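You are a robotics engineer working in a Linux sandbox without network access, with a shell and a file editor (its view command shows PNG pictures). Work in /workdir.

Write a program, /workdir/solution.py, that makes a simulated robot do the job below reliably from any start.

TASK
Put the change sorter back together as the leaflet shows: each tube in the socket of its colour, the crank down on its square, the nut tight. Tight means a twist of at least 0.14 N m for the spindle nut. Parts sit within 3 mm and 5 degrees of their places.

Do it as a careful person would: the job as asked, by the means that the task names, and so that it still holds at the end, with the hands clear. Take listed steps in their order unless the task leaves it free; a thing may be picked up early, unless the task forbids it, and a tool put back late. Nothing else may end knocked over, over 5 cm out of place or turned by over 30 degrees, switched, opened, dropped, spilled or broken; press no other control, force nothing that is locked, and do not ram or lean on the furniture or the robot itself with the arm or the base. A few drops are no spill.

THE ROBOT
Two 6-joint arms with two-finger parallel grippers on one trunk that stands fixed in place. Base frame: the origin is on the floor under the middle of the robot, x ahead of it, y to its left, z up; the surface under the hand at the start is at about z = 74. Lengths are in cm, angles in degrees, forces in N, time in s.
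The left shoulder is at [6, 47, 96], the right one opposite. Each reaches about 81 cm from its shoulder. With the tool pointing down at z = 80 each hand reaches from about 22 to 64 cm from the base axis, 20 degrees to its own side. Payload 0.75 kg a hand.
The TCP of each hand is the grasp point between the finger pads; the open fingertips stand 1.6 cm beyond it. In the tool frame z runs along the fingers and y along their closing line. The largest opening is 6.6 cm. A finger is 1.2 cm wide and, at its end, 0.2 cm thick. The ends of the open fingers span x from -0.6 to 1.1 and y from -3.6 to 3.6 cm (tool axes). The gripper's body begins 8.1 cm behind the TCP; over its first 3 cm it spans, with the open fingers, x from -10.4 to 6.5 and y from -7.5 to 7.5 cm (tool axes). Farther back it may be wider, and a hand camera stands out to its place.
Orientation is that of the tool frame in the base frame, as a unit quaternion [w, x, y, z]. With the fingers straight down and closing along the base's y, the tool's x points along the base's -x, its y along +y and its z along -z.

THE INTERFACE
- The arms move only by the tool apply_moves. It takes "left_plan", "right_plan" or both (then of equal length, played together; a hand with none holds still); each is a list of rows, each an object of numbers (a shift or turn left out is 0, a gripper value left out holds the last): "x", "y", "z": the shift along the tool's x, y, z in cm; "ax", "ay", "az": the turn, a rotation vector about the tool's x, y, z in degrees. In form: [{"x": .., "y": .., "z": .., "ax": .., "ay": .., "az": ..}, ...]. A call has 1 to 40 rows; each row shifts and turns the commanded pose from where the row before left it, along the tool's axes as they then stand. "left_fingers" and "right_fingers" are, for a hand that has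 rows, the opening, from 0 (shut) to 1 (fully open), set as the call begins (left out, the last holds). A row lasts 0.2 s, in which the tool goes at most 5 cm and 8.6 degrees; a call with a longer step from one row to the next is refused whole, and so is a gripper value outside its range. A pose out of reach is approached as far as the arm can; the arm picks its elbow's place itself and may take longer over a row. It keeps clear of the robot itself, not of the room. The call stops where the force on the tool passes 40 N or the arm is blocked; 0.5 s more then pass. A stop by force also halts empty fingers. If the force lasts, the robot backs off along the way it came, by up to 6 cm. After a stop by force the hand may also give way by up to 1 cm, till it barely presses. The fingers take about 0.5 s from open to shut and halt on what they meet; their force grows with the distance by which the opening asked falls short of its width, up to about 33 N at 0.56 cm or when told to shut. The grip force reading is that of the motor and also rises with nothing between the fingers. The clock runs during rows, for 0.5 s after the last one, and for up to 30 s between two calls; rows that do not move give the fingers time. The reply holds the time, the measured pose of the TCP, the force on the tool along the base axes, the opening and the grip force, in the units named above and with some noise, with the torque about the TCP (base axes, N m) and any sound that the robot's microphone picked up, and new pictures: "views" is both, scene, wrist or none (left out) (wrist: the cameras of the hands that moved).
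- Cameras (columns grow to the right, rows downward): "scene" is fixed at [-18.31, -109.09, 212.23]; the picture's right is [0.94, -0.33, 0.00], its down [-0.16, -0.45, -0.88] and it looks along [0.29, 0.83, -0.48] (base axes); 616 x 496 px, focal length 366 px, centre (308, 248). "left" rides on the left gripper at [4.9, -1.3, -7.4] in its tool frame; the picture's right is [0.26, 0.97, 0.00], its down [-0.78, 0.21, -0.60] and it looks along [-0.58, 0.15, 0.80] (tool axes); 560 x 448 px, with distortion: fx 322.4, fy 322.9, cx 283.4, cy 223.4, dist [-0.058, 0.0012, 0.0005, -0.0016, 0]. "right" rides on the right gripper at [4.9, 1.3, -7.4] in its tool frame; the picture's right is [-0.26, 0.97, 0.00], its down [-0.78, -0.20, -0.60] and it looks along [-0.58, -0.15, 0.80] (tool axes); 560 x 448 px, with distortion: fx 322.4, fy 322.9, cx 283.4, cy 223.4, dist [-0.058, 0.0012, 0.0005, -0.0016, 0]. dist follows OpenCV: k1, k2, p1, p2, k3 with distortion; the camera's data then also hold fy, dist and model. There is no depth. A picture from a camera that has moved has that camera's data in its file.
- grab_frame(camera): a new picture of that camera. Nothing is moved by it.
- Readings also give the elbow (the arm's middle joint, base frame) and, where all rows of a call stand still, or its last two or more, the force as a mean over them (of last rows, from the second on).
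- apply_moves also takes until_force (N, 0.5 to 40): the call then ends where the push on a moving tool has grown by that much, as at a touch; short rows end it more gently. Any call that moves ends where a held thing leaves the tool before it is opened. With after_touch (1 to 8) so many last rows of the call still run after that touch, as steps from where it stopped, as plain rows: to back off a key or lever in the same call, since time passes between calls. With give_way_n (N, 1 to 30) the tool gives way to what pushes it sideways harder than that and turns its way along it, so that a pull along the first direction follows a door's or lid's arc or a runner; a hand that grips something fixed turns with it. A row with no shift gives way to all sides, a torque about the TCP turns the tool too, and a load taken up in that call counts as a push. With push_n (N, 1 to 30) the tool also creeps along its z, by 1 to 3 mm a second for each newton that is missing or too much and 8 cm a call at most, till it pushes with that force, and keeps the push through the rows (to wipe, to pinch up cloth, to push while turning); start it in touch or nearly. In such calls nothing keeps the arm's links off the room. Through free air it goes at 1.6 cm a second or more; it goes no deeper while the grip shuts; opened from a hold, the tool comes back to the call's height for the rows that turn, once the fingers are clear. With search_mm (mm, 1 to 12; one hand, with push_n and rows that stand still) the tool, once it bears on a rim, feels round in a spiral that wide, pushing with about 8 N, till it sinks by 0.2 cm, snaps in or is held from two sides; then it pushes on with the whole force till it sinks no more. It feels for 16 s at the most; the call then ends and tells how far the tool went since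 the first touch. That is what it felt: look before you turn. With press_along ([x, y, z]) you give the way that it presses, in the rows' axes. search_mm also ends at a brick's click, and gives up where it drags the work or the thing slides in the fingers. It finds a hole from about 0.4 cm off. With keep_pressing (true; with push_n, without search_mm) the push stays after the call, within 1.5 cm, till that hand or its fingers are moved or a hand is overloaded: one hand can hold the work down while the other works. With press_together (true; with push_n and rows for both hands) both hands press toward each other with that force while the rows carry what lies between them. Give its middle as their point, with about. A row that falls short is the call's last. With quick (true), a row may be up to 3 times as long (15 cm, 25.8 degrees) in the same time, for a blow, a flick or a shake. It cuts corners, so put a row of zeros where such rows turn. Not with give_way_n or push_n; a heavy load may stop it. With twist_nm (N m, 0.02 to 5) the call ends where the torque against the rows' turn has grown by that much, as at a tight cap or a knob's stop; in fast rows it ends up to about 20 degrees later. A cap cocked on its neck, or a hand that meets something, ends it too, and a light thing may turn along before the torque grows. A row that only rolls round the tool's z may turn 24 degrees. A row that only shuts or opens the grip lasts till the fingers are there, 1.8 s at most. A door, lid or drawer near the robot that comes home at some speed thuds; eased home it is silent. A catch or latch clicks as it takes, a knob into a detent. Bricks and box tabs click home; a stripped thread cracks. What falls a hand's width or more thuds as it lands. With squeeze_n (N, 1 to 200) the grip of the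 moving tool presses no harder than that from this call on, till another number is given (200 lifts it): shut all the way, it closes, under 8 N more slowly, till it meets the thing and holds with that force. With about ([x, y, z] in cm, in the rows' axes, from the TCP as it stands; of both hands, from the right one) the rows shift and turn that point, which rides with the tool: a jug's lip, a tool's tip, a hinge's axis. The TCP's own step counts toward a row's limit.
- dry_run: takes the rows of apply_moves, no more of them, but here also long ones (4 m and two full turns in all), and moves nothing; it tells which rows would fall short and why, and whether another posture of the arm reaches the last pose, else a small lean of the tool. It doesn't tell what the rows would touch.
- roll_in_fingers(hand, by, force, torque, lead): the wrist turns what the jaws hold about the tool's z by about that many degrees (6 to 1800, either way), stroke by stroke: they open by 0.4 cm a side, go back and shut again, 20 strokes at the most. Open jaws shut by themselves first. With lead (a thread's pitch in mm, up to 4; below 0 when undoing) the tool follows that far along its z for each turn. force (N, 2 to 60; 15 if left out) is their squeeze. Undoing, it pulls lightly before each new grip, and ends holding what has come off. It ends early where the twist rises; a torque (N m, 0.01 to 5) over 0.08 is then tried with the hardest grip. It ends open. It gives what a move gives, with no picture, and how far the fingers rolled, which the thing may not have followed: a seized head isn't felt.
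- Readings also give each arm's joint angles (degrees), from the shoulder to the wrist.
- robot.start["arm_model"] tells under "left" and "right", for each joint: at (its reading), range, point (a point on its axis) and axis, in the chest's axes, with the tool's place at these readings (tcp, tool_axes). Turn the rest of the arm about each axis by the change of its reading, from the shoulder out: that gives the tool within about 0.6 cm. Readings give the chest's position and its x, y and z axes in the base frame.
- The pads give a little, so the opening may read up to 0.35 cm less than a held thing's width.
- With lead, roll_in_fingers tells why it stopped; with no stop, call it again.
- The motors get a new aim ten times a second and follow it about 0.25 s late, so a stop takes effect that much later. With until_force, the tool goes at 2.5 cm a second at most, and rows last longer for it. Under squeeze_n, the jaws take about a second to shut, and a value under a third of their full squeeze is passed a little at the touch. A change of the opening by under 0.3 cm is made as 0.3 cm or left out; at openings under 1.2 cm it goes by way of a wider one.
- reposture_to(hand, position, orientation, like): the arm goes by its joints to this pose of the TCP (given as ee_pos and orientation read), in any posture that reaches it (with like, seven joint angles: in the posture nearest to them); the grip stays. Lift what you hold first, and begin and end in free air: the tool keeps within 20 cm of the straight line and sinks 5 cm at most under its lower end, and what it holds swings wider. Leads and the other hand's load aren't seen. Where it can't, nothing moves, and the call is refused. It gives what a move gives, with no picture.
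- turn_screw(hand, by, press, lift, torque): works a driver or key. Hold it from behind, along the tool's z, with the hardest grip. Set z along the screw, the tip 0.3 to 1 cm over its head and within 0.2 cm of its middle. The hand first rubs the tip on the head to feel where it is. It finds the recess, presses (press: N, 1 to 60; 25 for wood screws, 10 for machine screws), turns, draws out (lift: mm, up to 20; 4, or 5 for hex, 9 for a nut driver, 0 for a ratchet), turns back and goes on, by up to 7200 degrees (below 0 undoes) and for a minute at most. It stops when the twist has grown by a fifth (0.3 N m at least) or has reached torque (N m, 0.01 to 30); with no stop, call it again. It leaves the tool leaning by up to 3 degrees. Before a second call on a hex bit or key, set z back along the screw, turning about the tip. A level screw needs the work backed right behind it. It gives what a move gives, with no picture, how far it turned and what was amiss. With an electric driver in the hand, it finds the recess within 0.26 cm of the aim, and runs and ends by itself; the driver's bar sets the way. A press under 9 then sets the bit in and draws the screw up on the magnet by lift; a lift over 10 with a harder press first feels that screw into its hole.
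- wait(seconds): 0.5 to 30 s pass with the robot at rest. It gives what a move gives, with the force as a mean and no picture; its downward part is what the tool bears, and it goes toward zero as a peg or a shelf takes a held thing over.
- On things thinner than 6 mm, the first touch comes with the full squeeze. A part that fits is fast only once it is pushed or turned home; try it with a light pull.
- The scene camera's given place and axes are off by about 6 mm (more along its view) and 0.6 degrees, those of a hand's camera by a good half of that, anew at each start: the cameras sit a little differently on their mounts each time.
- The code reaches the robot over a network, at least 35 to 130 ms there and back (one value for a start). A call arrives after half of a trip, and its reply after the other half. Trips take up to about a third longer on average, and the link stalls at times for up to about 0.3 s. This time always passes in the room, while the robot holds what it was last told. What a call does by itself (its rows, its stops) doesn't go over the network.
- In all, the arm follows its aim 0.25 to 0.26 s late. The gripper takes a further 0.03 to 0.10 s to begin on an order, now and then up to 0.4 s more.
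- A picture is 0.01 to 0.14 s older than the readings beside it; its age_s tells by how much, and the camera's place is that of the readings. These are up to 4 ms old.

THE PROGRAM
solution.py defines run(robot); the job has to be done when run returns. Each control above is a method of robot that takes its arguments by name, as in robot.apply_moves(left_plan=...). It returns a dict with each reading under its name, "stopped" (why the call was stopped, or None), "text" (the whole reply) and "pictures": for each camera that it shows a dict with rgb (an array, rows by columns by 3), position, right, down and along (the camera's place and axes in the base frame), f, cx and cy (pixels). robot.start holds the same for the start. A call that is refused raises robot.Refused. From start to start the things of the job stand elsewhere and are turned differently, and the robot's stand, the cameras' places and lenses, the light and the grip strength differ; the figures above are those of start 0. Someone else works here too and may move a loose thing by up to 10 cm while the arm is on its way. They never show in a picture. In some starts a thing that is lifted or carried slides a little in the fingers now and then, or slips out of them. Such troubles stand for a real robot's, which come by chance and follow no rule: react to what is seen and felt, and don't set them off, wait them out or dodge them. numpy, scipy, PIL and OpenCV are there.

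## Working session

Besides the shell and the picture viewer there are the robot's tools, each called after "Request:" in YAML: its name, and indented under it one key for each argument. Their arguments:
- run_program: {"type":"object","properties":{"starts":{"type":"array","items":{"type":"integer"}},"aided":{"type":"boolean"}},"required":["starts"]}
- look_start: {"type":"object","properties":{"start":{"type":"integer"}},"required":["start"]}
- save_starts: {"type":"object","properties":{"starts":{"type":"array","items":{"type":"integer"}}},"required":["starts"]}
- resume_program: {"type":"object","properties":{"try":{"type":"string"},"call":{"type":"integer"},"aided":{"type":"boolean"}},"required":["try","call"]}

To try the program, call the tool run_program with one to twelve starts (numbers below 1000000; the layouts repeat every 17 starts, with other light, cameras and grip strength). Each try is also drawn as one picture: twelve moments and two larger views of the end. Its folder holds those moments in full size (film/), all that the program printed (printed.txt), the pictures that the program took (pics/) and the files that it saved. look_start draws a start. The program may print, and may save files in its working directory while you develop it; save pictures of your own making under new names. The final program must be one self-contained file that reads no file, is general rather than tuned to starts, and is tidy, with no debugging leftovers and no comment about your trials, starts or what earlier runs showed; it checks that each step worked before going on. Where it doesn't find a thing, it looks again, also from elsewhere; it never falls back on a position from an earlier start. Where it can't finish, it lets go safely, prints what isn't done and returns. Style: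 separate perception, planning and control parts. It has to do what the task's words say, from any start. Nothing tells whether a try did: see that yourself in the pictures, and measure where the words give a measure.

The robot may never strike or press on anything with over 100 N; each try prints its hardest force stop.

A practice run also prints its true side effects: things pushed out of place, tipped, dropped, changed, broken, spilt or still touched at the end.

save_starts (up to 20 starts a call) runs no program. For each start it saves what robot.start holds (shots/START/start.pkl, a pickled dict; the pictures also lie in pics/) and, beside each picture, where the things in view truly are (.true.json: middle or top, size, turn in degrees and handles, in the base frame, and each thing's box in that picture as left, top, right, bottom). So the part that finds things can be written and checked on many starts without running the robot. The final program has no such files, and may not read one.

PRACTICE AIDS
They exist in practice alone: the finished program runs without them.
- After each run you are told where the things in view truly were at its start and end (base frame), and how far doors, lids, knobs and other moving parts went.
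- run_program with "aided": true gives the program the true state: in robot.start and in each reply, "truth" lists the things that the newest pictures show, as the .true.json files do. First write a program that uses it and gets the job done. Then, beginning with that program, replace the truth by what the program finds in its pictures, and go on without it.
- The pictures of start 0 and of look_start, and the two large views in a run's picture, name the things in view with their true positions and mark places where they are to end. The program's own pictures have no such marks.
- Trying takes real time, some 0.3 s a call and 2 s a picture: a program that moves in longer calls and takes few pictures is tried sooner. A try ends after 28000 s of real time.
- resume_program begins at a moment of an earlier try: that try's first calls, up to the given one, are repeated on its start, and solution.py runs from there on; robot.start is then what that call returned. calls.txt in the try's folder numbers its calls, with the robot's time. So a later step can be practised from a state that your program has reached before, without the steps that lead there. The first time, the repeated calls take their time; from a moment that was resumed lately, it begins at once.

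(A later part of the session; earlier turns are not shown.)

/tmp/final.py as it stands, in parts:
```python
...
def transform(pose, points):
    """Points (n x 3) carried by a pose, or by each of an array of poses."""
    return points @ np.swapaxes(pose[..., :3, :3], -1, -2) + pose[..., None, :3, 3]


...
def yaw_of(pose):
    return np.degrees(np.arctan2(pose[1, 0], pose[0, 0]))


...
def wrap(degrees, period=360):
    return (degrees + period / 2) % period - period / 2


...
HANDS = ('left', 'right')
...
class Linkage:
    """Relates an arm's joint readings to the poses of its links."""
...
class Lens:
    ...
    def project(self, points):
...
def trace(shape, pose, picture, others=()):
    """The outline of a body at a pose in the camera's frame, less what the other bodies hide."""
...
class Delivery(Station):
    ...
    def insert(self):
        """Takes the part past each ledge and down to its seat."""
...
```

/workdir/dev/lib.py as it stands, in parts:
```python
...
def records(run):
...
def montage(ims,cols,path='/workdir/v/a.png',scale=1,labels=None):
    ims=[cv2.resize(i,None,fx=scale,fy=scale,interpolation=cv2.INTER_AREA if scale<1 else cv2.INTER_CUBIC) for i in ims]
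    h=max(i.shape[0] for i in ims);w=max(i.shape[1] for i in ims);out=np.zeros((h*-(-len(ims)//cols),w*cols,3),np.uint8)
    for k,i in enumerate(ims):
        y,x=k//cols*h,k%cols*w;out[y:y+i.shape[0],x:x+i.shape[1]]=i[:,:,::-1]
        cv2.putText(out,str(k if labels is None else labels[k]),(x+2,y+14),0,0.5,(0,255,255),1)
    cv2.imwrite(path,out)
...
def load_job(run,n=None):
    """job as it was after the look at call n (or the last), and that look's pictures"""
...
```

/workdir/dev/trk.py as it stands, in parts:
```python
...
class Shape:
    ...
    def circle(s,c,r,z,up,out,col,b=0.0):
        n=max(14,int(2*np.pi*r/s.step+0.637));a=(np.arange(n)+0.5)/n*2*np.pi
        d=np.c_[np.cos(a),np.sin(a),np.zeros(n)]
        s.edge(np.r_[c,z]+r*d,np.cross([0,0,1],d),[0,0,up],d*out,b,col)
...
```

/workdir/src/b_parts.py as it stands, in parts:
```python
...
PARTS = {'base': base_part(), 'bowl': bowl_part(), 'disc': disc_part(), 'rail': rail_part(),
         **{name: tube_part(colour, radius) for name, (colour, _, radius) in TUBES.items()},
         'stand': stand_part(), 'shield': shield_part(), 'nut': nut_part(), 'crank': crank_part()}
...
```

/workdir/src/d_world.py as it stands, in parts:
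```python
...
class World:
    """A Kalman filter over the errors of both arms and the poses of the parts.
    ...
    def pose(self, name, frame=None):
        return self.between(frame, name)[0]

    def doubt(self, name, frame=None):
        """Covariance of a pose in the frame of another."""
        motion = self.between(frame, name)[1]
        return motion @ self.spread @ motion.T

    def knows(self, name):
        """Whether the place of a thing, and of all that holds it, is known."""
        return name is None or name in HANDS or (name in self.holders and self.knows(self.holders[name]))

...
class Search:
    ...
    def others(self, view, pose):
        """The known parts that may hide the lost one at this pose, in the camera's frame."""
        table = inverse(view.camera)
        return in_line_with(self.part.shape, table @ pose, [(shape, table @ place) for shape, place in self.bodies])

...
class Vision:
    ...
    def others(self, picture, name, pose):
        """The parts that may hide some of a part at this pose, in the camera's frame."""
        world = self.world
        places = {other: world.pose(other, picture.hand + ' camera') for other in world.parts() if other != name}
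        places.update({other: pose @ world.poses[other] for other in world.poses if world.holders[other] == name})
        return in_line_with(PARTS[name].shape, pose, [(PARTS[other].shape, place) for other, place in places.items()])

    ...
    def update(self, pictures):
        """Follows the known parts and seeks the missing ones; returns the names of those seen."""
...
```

View /workdir/v/a.png

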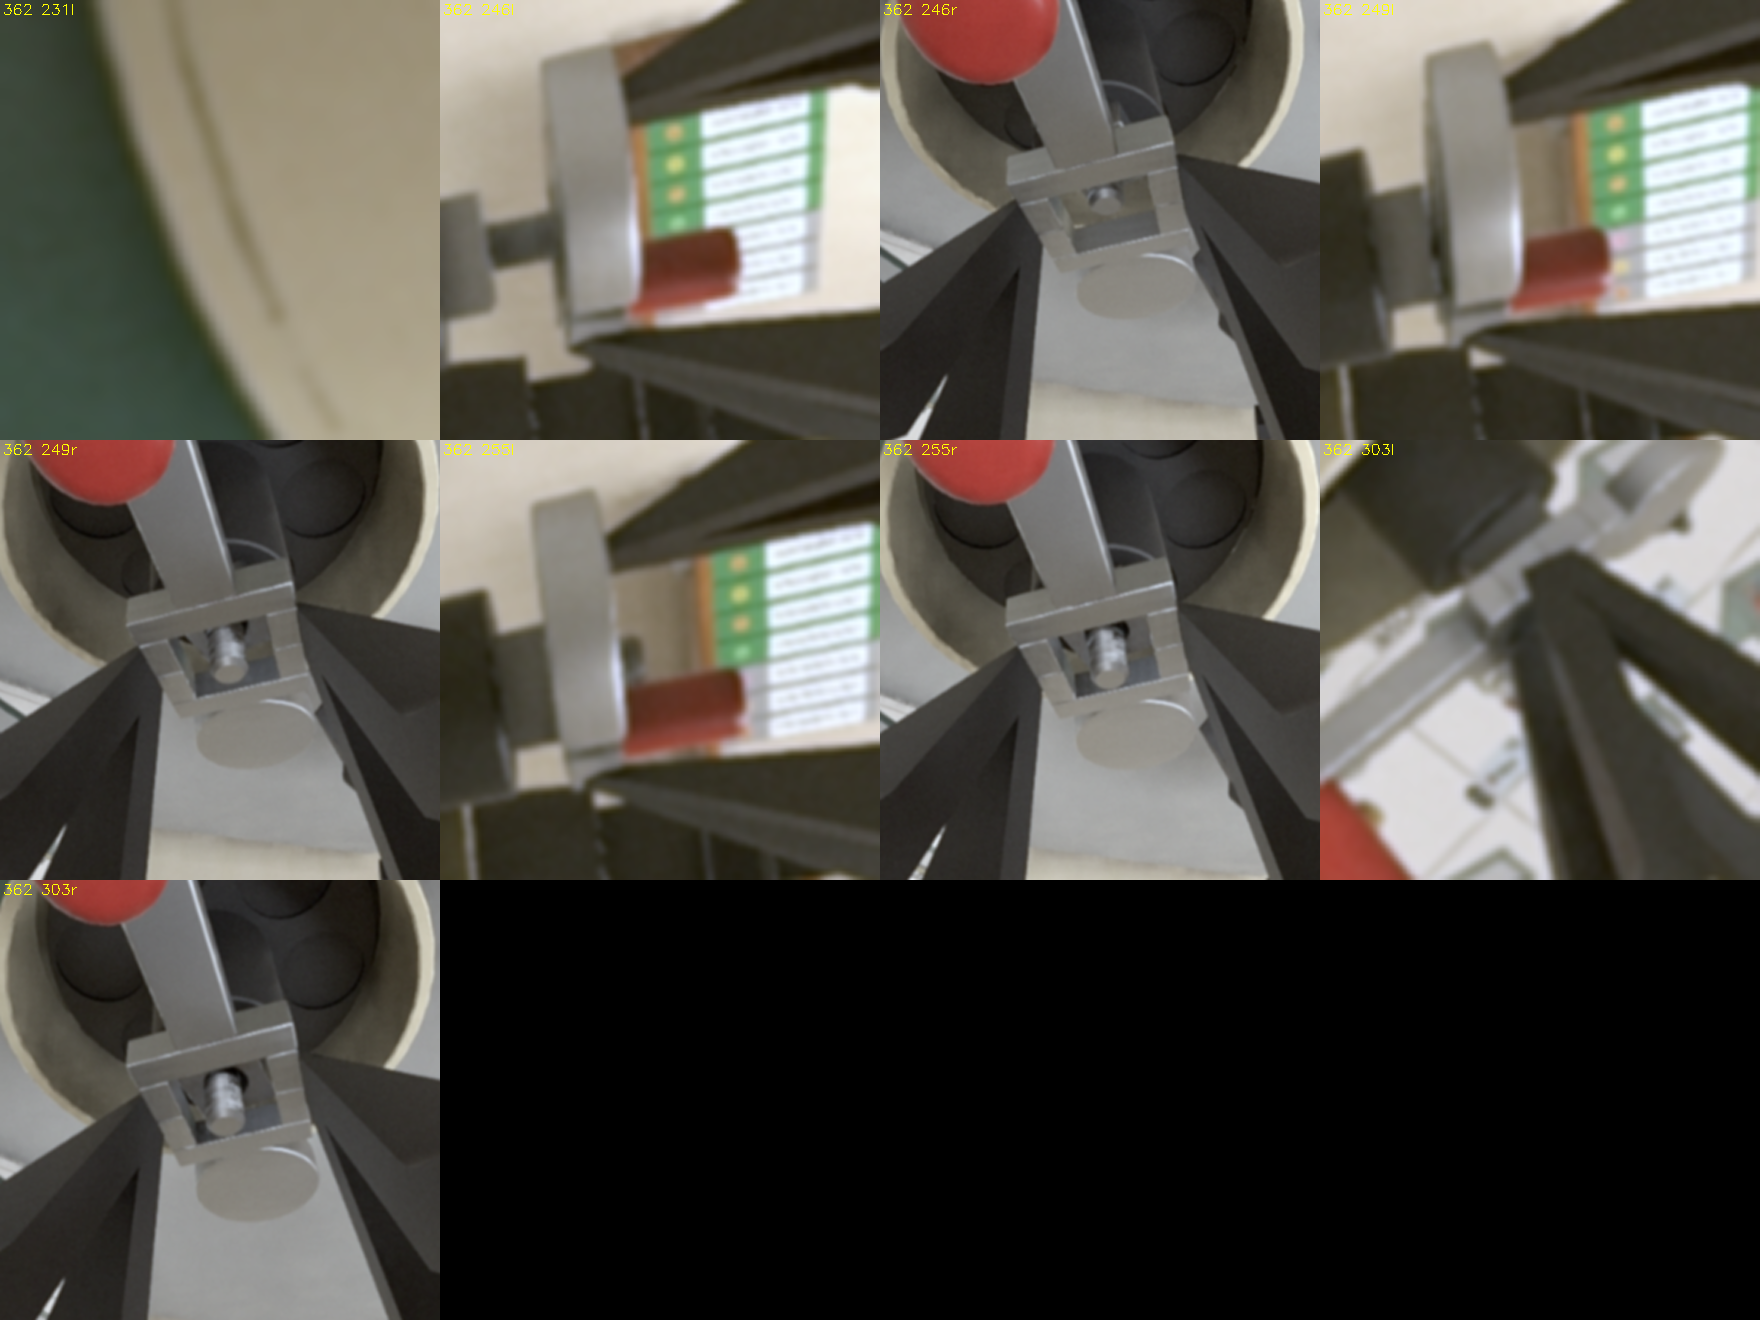

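```bash
cd /workdir; cat > dev/t_discyaw.py <<'E'
from lib import *
import re
for run in sys.argv[1:]:
    R=records(run);out=[]
    for x in R:
        if x[0]=='note' and x[1]=='look':
            S=x[2]['state']['world'];w=World.__new__(World);w.__dict__.update(S);w.linkages={h:Linkage(h) for h in HANDS}
            for h in HANDS:w.linkages[h].errors=x[2]['state']['errors'][h]
            if w.knows('disc'):
                s=[(h[0],round(t[-3],2),round(t[-2],2),round(t[-1],2)) for h,n,t in x[2]['log'] if n=='disc']
                if s: print(x[2]['n'],w.holders['disc'],'yaw %.1f sd %.2f'%(wrap(yaw_of(w.pose('disc')),90),np.degrees(w.doubt('disc')[5,5]**.5)),s)
E
python3 dev/t_discyaw.py 045_start362 | head -70; cat src/d_perception.py
```

```text
30 table yaw -6.4 sd 3.26 [('l', 0.28, np.float64(0.91), np.float32(0.88))]
32 table yaw -6.4 sd 3.25 [('l', 0.14, np.float64(0.74), np.float32(0.29))]
40 table yaw -6.5 sd 3.20 [('l', 0.74, np.float64(0.79), np.float32(0.54))]
55 table yaw -6.3 sd 3.08 [('l', 0.9, np.float64(0.8), np.float32(0.44))]
59 table yaw -5.8 sd 2.95 [('l', 0.72, np.float64(0.76), np.float32(0.39))]
63 table yaw -5.6 sd 2.87 [('l', 0.96, np.float64(0.8), np.float32(0.29))]
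99 table yaw -5.7 sd 2.86 [('r', 0.34, np.float64(0.87), np.float32(1.0))]
109 table yaw -5.8 sd 2.86 [('r', 0.28, np.float64(0.88), np.float32(1.0))]
175 table yaw -4.8 sd 2.21 [('r', 0.48, np.float64(0.75), np.float32(1.0))]
207 table yaw -3.3 sd 0.99 [('r', 0.72, np.float64(0.66), np.float32(0.99))]
209 table yaw -3.2 sd 0.74 [('r', 0.83, np.float64(0.64), np.float32(1.0))]
214 right yaw -3.3 sd 0.79 [('r', 0.72, np.float64(0.62), np.float32(0.98))]
218 right yaw -43.8 sd 0.59 [('l', 0.75, np.float64(0.75), np.float32(0.61)), ('r', 0.72, np.float64(0.61), np.float32(1.0))]
220 right yaw -44.0 sd 0.49 [('l', 0.79, np.float64(0.68), np.float32(0.5)), ('r', 0.72, np.float64(0.61), np.float32(1.0))]
224 right yaw -44.2 sd 0.43 [('l', 0.97, np.float64(0.68), np.float32(0.37)), ('r', 0.72, np.float64(0.58), np.float32(1.0))]
226 right yaw -44.4 sd 0.50 [('l', 0.74, np.float64(0.67), np.float32(0.36)), ('r', 0.7, np.float64(0.54), np.float32(0.82))]
228 right yaw -44.4 sd 0.54 [('l', 0.19, np.float64(0.48), np.float32(0.4)), ('r', 0.64, np.float64(0.37), np.float32(0.82))]
232 base yaw -44.1 sd 1.52 [('l', 0.32, np.float64(0.49), np.float32(0.46)), ('r', 0.63, np.float64(0.45), np.float32(0.87))]
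244 base yaw -43.8 sd 1.28 [('l', 0.31, np.float64(0.49), np.float32(0.38)), ('r', 0.36, np.float64(0.53), np.float32(0.7))]
246 base yaw -43.8 sd 1.21 [('l', 0.31, np.float64(0.49), np.float32(0.4)), ('r', 0.33, np.float64(0.51), np.float32(0.57))]
249 base yaw -43.8 sd 1.22 [('l', 0.31, np.float64(0.46), np.float32(0.42)), ('r', 0.34, np.float64(0.44), np.float32(0.48))]
251 base yaw -43.8 sd 1.20 [('l', 0.31, np.float64(0.46), np.float32(0.45)), ('r', 0.33, np.float64(0.56), np.float32(0.49))]
255 base yaw -43.7 sd 1.17 [('l', 0.2, np.float64(0.44), np.float32(0.37)), ('r', 0.33, np.float64(0.52), np.float32(0.46))]
257 base yaw -43.7 sd 1.16 [('l', 0.31, np.float64(0.48), np.float32(0.47)), ('r', 0.34, np.float64(0.47), np.float32(0.51))]
261 base yaw -43.7 sd 1.11 [('l', 0.2, np.float64(0.47), np.float32(0.42)), ('r', 0.36, np.float64(0.53), np.float32(0.46))]
263 base yaw -43.7 sd 1.08 [('l', 0.31, np.float64(0.49), np.float32(0.38)), ('r', 0.34, np.float64(0.54), np.float32(0.54))]
267 base yaw -43.7 sd 1.08 [('l', 0.21, np.float64(0.45), np.float32(0.36)), ('r', 0.37, np.float64(0.45), np.float32(0.41))]
269 base yaw -43.6 sd 1.07 [('l', 0.31, np.float64(0.51), np.float32(0.46)), ('r', 0.35, np.float64(0.52), np.float32(0.58))]
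273 base yaw -43.6 sd 1.07 [('l', 0.2, np.float64(0.46), np.float32(0.37)), ('r', 0.35, np.float64(0.51), np.float32(0.37))]
275 base yaw -43.6 sd 1.07 [('l', 0.31, np.float64(0.52), np.float32(0.49)), ('r', 0.36, np.float64(0.45), np.float32(0.38))]
278 base yaw -43.5 sd 1.01 [('l', 0.2, np.float64(0.46), np.float32(0.31)), ('r', 0.39, np.float64(0.5), np.float32(0.43))]
280 base yaw -43.4 sd 0.97 [('l', 0.31, np.float64(0.49), np.float32(0.48)), ('r', 0.37, np.float64(0.48), np.float32(0.48))]
283 base yaw -43.3 sd 0.94 [('l', 0.24, np.float64(0.5), np.float32(0.39)), ('r', 0.39, np.float64(0.49), np.float32(0.44))]
285 base yaw -43.4 sd 0.92 [('l', 0.31, np.float64(0.5), np.float32(0.41)), ('r', 0.36, np.float64(0.49), np.float32(0.49))]
289 base yaw -43.3 sd 0.91 [('l', 0.31, np.float64(0.49), np.float32(0.39)), ('r', 0.37, np.float64(0.51), np.float32(0.4))]
291 base yaw -43.3 sd 0.90 [('l', 0.31, np.float64(0.51), np.float32(0.41)), ('r', 0.37, np.float64(0.53), np.float32(0.55))]
298 base yaw -43.2 sd 0.87 [('l', 0.39, np.float64(0.54), np.float32(0.23)), ('r', 0.4, np.float64(0.47), np.float32(0.79))]
300 base yaw -43.2 sd 0.87 [('l', 0.4, np.float64(0.58), np.float32(0.13)), ('r', 0.37, np.float64(0.44), np.float32(0.47))]
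303 base yaw -43.1 sd 0.87 [('l', 0.27, np.float64(0.57), np.float32(0.15)), ('r', 0.39, np.float64(0.5), np.float32(0.37))]
305 base yaw -43.1 sd 0.87 [('l', 0.4, np.float64(0.58), np.float32(0.19)), ('r', 0.38, np.float64(0.47), np.float32(0.45))]
309 base yaw -43.1 sd 0.86 [('l', 0.27, np.float64(0.59), np.float32(0.06)), ('r', 0.37, np.float64(0.54), np.float32(0.37))]
311 base yaw -43.1 sd 0.84 [('l', 0.4, np.float64(0.57), np.float32(0.16)), ('r', 0.35, np.float64(0.46), np.float32(0.51))]
315 base yaw -43.0 sd 0.84 [('l', 0.27, np.float64(0.57), np.float32(0.08)), ('r', 0.35, np.float64(0.5), np.float32(0.48))]
317 base yaw -43.0 sd 0.82 [('l', 0.4, np.float64(0.58), np.float32(0.12)), ('r', 0.34, np.float64(0.49), np.float32(0.52))]
320 base yaw -43.0 sd 0.82 [('l', 0.27, np.float64(0.58), np.float32(0.07)), ('r', 0.39, np.float64(0.49), np.float32(0.36))]
322 base yaw -43.0 sd 0.80 [('l', 0.4, np.float64(0.6), np.float32(0.19)), ('r', 0.36, np.float64(0.43), np.float32(0.56))]
326 base yaw -43.0 sd 0.80 [('l', 0.27, np.float64(0.57), np.float32(0.1)), ('r', 0.36, np.float64(0.5), np.float32(0.33))]
328 base yaw -42.9 sd 0.79 [('l', 0.4, np.float64(0.58), np.float32(0.17)), ('r', 0.34, np.float64(0.51), np.float32(0.44))]
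331 base yaw -42.9 sd 0.78 [('l', 0.27, np.float64(0.55), np.float32(0.06)), ('r', 0.38, np.float64(0.51), np.float32(0.43))]
333 base yaw -43.0 sd 0.77 [('l', 0.4, np.float64(0.58), np.float32(0.11)), ('r', 0.36, np.float64(0.5), np.float32(0.47))]
336 base yaw -43.0 sd 0.77 [('l', 0.28, np.float64(0.55), np.float32(0.03)), ('r', 0.35, np.float64(0.48), np.float32(0.44))]
338 base yaw -43.0 sd 0.77 [('l', 0.38, np.float64(0.56), np.float32(0.1)), ('r', 0.35, np.float64(0.42), np.float32(0.4))]
342 base yaw -43.0 sd 0.73 [('l', 0.27, np.float64(0.57), np.float32(0.06)), ('r', 0.38, np.float64(0.51), np.float32(0.47))]
344 base yaw -43.0 sd 0.70 [('l', 0.4, np.float64(0.58), np.float32(0.2)), ('r', 0.36, np.float64(0.48), np.float32(0.47))]
349 base yaw -42.9 sd 0.69 [('l', 0.4, np.float64(0.55), np.float32(0.24)), ('r', 0.38, np.float64(0.45), np.float32(0.77))]
351 base yaw -42.9 sd 0.68 [('l', 0.4, np.float64(0.57), np.float32(0.21)), ('r', 0.37, np.float64(0.46), np.float32(0.51))]
354 base yaw -42.9 sd 0.68 [('l', 0.27, np.float64(0.56), np.float32(0.04)), ('r', 0.38, np.float64(0.46), np.float32(0.45))]
356 base yaw -42.9 sd 0.68 [('l', 0.38, np.float64(0.56), np.float32(0.11)), ('r', 0.37, np.float64(0.47), np.float32(0.44))]
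359 base yaw -42.9 sd 0.68 [('l', 0.27, np.float64(0.55), np.float32(0.02)), ('r', 0.32, np.float64(0.46), np.float32(0.35))]
361 base yaw -42.9 sd 0.68 [('l', 0.4, np.float64(0.61), np.float32(0.18)), ('r', 0.36, np.float64(0.41), np.float32(0.51))]
364 base yaw -42.9 sd 0.68 [('l', 0.28, np.float64(0.57), np.float32(0.05)), ('r', 0.36, np.float64(0.46), np.float32(0.41))]
366 base yaw -42.9 sd 0.66 [('l', 0.4, np.float64(0.58), np.float32(0.13)), ('r', 0.4, np.float64(0.45), np.float32(0.53))]
370 base yaw -42.9 sd 0.66 [('l', 0.26, np.float64(0.58), np.float32(0.02)), ('r', 0.39, np.float64(0.49), np.float32(0.36))]
372 base yaw -42.9 sd 0.64 [('l', 0.31, np.float64(0.55), np.float32(0.06)), ('r', 0.4, np.float64(0.54), np.float32(0.4))]
376 base yaw -42.9 sd 0.64 [('l', 0.27, np.float64(0.59), np.float32(0.03)), ('r', 0.39, np.float64(0.44), np.float32(0.47))]
378 base yaw -42.9 sd 0.64 [('l', 0.38, np.float64(0.57), np.float32(0.1)), ('r', 0.36, np.float64(0.47), np.float32(0.45))]
382 base yaw -42.9 sd 0.64 [('l', 0.27, np.float64(0.58), np.float32(0.05)), ('r', 0.35, np.float64(0.52), np.float32(0.37))]
384 base yaw -42.9 sd 0.64 [('l', 0.37, np.float64(0.56), np.float32(0.08)), ('r', 0.38, np.float64(0.5), np.float32(0.47))]
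387 base yaw -42.8 sd 0.64 [('l', 0.27, np.float64(0.58), np.float32(0.06)), ('r', 0.39, np.float64(0.43), np.float32(0.38))]
389 base yaw -42.8 sd 0.64 [('l', 0.4, np.float64(0.6), np.float32(0.14)), ('r', 0.37, np.float64(0.45), np.float32(0.5))]


# =============================================================================
# Perception: pictures, and outlines fitted to them
# =============================================================================

# Spans of hue (degrees), saturation and brightness, against the table as grey of brightness 1.
COLOUR_SPANS = {TEAL: ((120, 185), (0.08, 0.5), (0.12, 1.2)),
                GREEN: ((100, 145), (0.13, 1.0), (0.12, 1.4)),
                RED: ((-12, 12), (0.25, 1.0), (0.15, 2.2)),
                BLUE: ((206, 258), (0.2, 1.0), (0.1, 1.6)),
                ORANGE: ((14, 28), (0.38, 1.0), (0.18, 2.2)),
                YELLOW: ((43, 58), (0.28, 1.0), (0.45, 2.4)),
                CREAM: ((32, 60), (0.09, 0.32), (0.45, 1.9)),
                BLACK: ((-60, 300), (0.0, 0.3), (0.0, 0.58)),
                BRASS: ((34, 60), (0.34, 1.0), (0.3, 2.4)),
                WOOD: ((26, 35), (0.27, 0.62), (0.5, 1.8))}

# The visible points of an outline: in the body's axes, and in the picture with their normals.
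Trace = namedtuple('Trace', 'points pixels normals weights colours shown')
# pose: the body in the camera's frame; information and gradient: what the picture tells about
# a twist of it; shown: the share of the outline in view; edges, colours: the shares that match.
Sighting = namedtuple('Sighting', 'pose information gradient shown edges colours')


class Lens:
    """Projection of a hand camera."""

    def __init__(self, data):
        self.focal = np.array([data['f'], data.get('fy', data['f'])])
        self.centre = np.array([data['cx'], data['cy']])
        self.distortion = np.array(data.get('dist', np.zeros(5)), float)
        self.size = np.array(data['rgb'].shape[1::-1])

    def project(self, points):
        x, y = np.moveaxis(points[..., :2] / np.maximum(points[..., 2:], 0.3), -1, 0)
        k1, k2, p1, p2, k3 = self.distortion
        r = np.minimum(x * x + y * y, 2.5)
        gain = 1 + r * (k1 + r * (k2 + r * k3))
        bent = np.stack([x * gain + 2 * p1 * x * y + p2 * (r + 2 * x * x),
                         y * gain + 2 * p2 * x * y + p1 * (r + 2 * y * y)], -1)
        return bent * self.focal + self.centre

    def rays(self, pixels):
        if not len(pixels):
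            return np.zeros((0, 3))
        matrix = np.r_[np.c_[np.diag(self.focal), self.centre], [[0, 0, 1]]]
        flat = cv2.undistortPoints(np.reshape(pixels, (-1, 1, 2)).astype(float), matrix, self.distortion)
        return np.c_[flat[:, 0], np.ones(len(flat))]

    def sees(self, points, cover, border=4):
        """Which of the points, in the camera's axes, are in the picture and before its cover."""
        pixels = self.project(points)
        inside = (points[..., 2] > 2) & ((pixels > border) & (pixels < self.size - 1 - border)).all(-1)
        columns, rows = np.moveaxis(np.where(inside[..., None], pixels, 0).astype(int), -1, 0)
        return inside & (points[..., 2] < cover[rows, columns])

    def cover(self, hands, margin, balls=()):
        """Depth of the robot at each pixel, from its hands (pose, opening) and balls (centre, radius)."""
        patches = []
        for tool, opening in hands:
            for finger in transform(tool, finger_corners(opening, np.linspace(1.62, -7.3, 15))):
                patches += list(np.concatenate([finger[1:], finger[:-1]], 1))
        circle = turn('z', np.arange(0, 360, 30))[:, :2, 0]
        for centre, radius in balls:
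            across = unit(np.cross(centre, [0, 1, 0]))
            patches.append(centre + radius * circle @ [across, np.cross(unit(centre), across)])
        patches = [points for points in patches if unit(points)[:, 2].max() > 0.55]
        depth = np.full(self.size[::-1], np.inf, np.float32)
        for points in sorted(patches, key=lambda points: -points[:, 2].mean()):
            cv2.fillConvexPoly(depth, cv2.convexHull(self.project(points).astype(np.int32)),
                               points[:, 2].mean())
        return cv2.erode(depth, np.ones((2 * margin + 1,) * 2, np.uint8))


def sample(image, pixels):
    return cv2.remap(image, pixels.astype(np.float32), None, cv2.INTER_LINEAR,
                     borderMode=cv2.BORDER_REPLICATE)


def slopes(image):
    return [cv2.Sobel(image, cv2.CV_32F, *order, scale=1 / 8) for order in ((1, 0), (0, 1))]


def edge_worth(slope, level):
    """How surely, from 0 to 1, a slope of colour at this brightness is an edge."""
    contrast = (slope / (0.02 + 0.05 * level)) ** 2
    return contrast / (contrast + 2)


class Picture:
    """A hand camera's picture, scaled to the table's colour."""

    def __init__(self, hand, lens, rgb, white, cover):
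        self.hand, self.lens, self.cover = hand, lens, cover
        self.image = cv2.GaussianBlur(rgb / white, (0, 0), 0.6).astype(np.float32)
        across, down = slopes(self.image)
        xx, xy, yy = (cv2.transform(a * b, np.ones((1, 3))) for a, b in
                      ((across, across), (across, down), (down, down)))
        worth = edge_worth(np.sqrt(xx + yy), cv2.cvtColor(self.image, cv2.COLOR_RGB2GRAY)) / (xx + yy + 1e-9)
        # Twice an edge's direction, as a vector, so that crossing edges cancel out.
        self.edge_field = cv2.GaussianBlur(cv2.merge([(xx - yy) * worth, 2 * xy * worth]), (0, 0), 1.5)
        self.hsv = cv2.cvtColor(cv2.GaussianBlur(self.image, (0, 0), 0.7), cv2.COLOR_RGB2HSV)
        self.hsv[..., 0] = (self.hsv[..., 0] + 60) % 360 - 60
        self._masks, self._borders = {}, {}

    def mask(self, colour):
        if colour not in self._masks:
            low, high = np.array(COLOUR_SPANS[colour], float).T
            self._masks[colour] = (cv2.inRange(self.hsv, low, high) > 0).astype(np.float32)
        return self._masks[colour]

    def border_field(self, colour):
        """Vectors that point out of the patches of a colour, about 1 long at their borders."""
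        if colour not in self._borders:
            self._borders[colour] = -6.0 * cv2.merge(slopes(cv2.GaussianBlur(self.mask(colour), (0, 0), 2.5)))
        return self._borders[colour]

    def blobs(self, colour, within=1):
        """Middles and areas of the patches of a colour, largest first."""
        mask = (self.mask(colour) * np.isinf(self.cover) * within).astype(np.uint8)
        mask = cv2.morphologyEx(mask, cv2.MORPH_CLOSE, np.ones((3, 3), np.uint8))
        _, _, stats, middles = cv2.connectedComponentsWithStats(mask)
        order = [i for i in 1 + np.argsort(-stats[1:, 4]) if stats[i, 4] >= 25]
        return middles[order], stats[order, 4]


def trace(shape, pose, picture, others=()):
    """The outline of a body at a pose in the camera's frame, less what the other bodies hide."""
    lens, eye = picture.lens, inverse(pose)[:3, 3]
    outline = shape.outline(eye)
    seen = np.flatnonzero(~shape.hides(outline.probes, eye))
    whole = len(seen)
    seen = seen[lens.sees(transform(pose, outline.points[seen]), picture.cover)]
    for other, other_pose in others:
        local = transform(inverse(other_pose) @ pose, np.vstack([outline.probes[seen], eye]))
        seen = seen[~other.hides(local[:-1], local[-1])]
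    points, tangents, outward, rim, colours, _ = (column[seen] for column in outline)
    placed = transform(pose, points)
    pixels = lens.project(placed)
    along, out = (100 * (lens.project(transform(pose, points + 0.01 * way)) - pixels)
                  for way in (tangents, outward))
    normals = unit(along) @ [[0, 1], [-1, 0]]
    normals *= np.where((out * normals).sum(1, keepdims=True) < 0, -1, 1)
    kept = np.linalg.norm(along, axis=1) * placed[:, 2] > 0.25 * lens.focal[0]
    weights = np.where(rim, 1.0, 0.4) * np.where(colours == GLASS, 0.3, 1.0)
    columns = points, pixels, normals, weights, np.where(rim, colours, ANY)
    return Trace(*(column[kept] for column in columns), len(seen) / max(whole, 1))


def pixel_slopes(lens, pose, points):
    """How the pixels of a body's points move with a twist of its pose (n x 2 x 6)."""
    placed = transform(pose, points)
    pixels = lens.project(placed)
    shifts = np.stack([1e3 * (lens.project(placed + 1e-3 * axis) - pixels) for axis in pose[:3, :3].T], -1)
    return np.concatenate([shifts, np.cross(points[:, None], shifts)], -1)


def seek_outline(shape, pose, spread, picture, others, random):
    """The pose, within its covariance, whose outline lies best on the picture; and its score."""
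    found = trace(shape, pose, picture, others)
    if len(found.points) < 8:
        return pose, -np.inf
    points, pixels, normals, weights, colours = (column[::len(found.points) // 110 + 1] for column in found[:5])
    motion = pixel_slopes(picture.lens, pose, points)
    doubled = np.c_[normals[:, 0] ** 2 - normals[:, 1] ** 2, 2 * normals.prod(1)]
    root = np.linalg.cholesky(spread)
    best, width = np.zeros(6), 1.3 * np.eye(6)
    for count in (900, 300, 200, 200):
        draws = np.vstack([best, best + random.standard_normal((count, 6)) @ width.T])
        moved = pixels + (draws @ (motion @ root).reshape(-1, 6).T).reshape(len(draws), -1, 2)
        match = np.einsum('kni,ni->kn', sample(picture.edge_field, moved), doubled)
        for colour in set(colours) & set(COLOUR_SPANS):
            chosen = colours == colour
            match[:, chosen] += np.einsum('kni,ni->kn', sample(picture.border_field(colour), moved[:, chosen]),
                                          normals[chosen])
        scores = match @ weights / weights.sum() - 0.004 * (draws ** 2).sum(1)
        order = np.argsort(-scores)
        best, leaders = draws[order[0]], draws[order[:24]]
        width = np.linalg.cholesky(0.6 * np.cov(leaders.T) + 0.05 * width @ width.T)
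    return pose @ twist_pose(root @ best), scores.max() * found.shown ** 0.5


def edge_candidates(picture, found, reach):
    """Offsets and worths of the edges that cross each point's normal."""
    steps = np.arange(-reach - 1, reach + 1.01, 0.5)
    lines = found.pixels[:, None] + steps[:, None] * found.normals[:, None]
    sideways = (found.normals @ [[0, 1], [-1, 0]])[:, None]
    profile = sum(sample(picture.image, lines + aside * sideways) for aside in (-1.2, 0, 1.2)) / 3
    slope = np.linalg.norm(profile[:, 2:] - profile[:, :-2], axis=2)
    before, here, after = slope[:, :-2], slope[:, 1:-1], slope[:, 2:]
    fine = np.clip(0.25 * (before - after) / np.minimum(before - 2 * here + after, -1e-9), -0.3, 0.3)
    peaks = (here >= before) & (here > after)
    return steps[2:-2] + fine, peaks * edge_worth(here, profile[:, 2:-2].mean(2))


def fit_outline(shape, pose, expected, spread, picture, others, reaches=(6, 3)):
    """Draws a pose onto the picture's edges, held to the expected one by its covariance."""
    prior = np.linalg.inv(spread)
    for reach in reaches:
        found = trace(shape, pose, picture, others)
        if len(found.points) < 8:
            return None
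        offsets, worths = edge_candidates(picture, found, reach)
        motion = np.einsum('ni,nij->nj', found.normals, pixel_slopes(picture.lens, pose, found.points))
        strain, step = pose_twist(inverse(expected) @ pose), np.zeros(6)
        rows = np.arange(len(motion))
        for scale in np.repeat(np.maximum(reach * np.array([0.5, 0.35, 0.25, 0.2]), 0.6), 2):
            misses = offsets - (motion @ step)[:, None]
            chosen = (worths / (1 + (misses / scale) ** 2)).argmax(1)
            miss, worth = misses[rows, chosen], found.weights * worths[rows, chosen]
            weighted = motion.T * worth / (1 + (miss / scale) ** 2) ** 2 / max(1, scale ** 2)
            information = weighted @ motion
            step += np.linalg.solve(information + prior, weighted @ miss - prior @ (strain + step))
        pose = pose @ twist_pose(step)
    inside = found.pixels + ((motion @ step - 2.0)[:, None] * found.normals)
    matches = [sample(picture.mask(colour), inside[None, found.colours == colour])[0]
               for colour in set(found.colours) & set(COLOUR_SPANS)]
    return Sighting(pose, information, prior @ (strain + step), found.shown,
                    (worth / (1 + miss ** 2)).sum() / found.weights.sum(),
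                    np.concatenate(matches).mean() if matches else 0.6)


class Fingers:
    """The edges by which a hand's own camera sees its fingers."""

    # Two ends, measured from the pad, the span between them that is used, and the way out.
    EDGES = [((0.735, 0.146, 1.626), (1.769, 2.475, -3.5), (0.03, 0.65, 16), (1, 1, 0)),
             ((0.735, 0, 1.626), (-0.259, 0, 1.597), (0.2, 0.8, 6), (0, -1, 0.2)),
             ((-0.259, 0, 1.597), (-2.448, 0.609, -4.5), (0.04, 0.8, 16), (0, -1, 0))]

    def __init__(self, opening):
        self.rows = []
        for (first, last, span, outward), side in product(self.EDGES, ([1, 1, 1], [1, -1, 1])):
            way = np.subtract(last, first)
            self.rows += [np.array([np.add(first, [0, opening / 2, 0]) + share * way, unit(way), outward]) * side
                          for share in np.linspace(*span)]

    def outline(self, eye):
        points, tangents, outward = np.swapaxes(self.rows, 0, 1)
        return Outline(points, tangents, outward, np.ones(len(points), bool), np.full(len(points), BLACK), points)

    def hides(self, points, eye):
        return np.zeros(len(points), bool)Exception ignored on flushing sys.stdout:
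BrokenPipeError: [Errno 32] Broken pipe
```

```bash
cd /workdir; cat > dev/crop2.py <<'E'
import sys;sys.path.insert(0,'/workdir/dev')
from lib import *
# usage: name z half scale run:call ... crops round a point at level z of a part, raw and overlaid
name,z,half,sc=sys.argv[1],float(sys.argv[2]),float(sys.argv[3]),int(sys.argv[4]);ims=[];lab=[]
for a in sys.argv[5:]:
    run,ns=a.split(':')
    for n in ns.split(','):
        j,p=load_job(run,int(n.rstrip('lr')))
        for pic in p:
            if n[-1] in 'lr' and pic.hand[0]!=n[-1]: continue
            if not j.world.knows(name): continue
            T=j.world.pose(name,pic.hand+' camera');c=transform(T,np.array([[0,0,z]]))
            if c[0,2]<1: continue
            u,v=pic.lens.project(c)[0]
            if not(0<u<560 and 0<v<448): continue
            h=half*322/np.linalg.norm(c);k=sc/(2*h)
            im=(np.clip(pic.image*.7,0,1)**.6*255).astype(np.uint8)
            M=np.array([[k,0,sc/2-k*u],[0,k,sc/2-k*v]]);im=cv2.warpAffine(im,M,(sc,sc),flags=cv2.INTER_CUBIC)
            ims.append(im.copy());lab.append('%s %s%s'%(run[-3:],n,pic.hand[0]))
            t=trace(PARTS[name].shape,T,pic,j.bench.vision.others(pic,name,T))
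            for q,w in zip(t.pixels,t.weights): cv2.circle(im,tuple(np.round((M@np.r_[q,1])*16).astype(int)),20,(255,255,0) if w>.5 else (255,0,255),-1,cv2.LINE_AA,4)
            ims.append(im);lab.append('')
montage(ims,4,labels=lab)
E
python3 dev/crop2.py disc 4.5 3.2 400 045_start362:220,228,232,244
```

```text
(no output)
```

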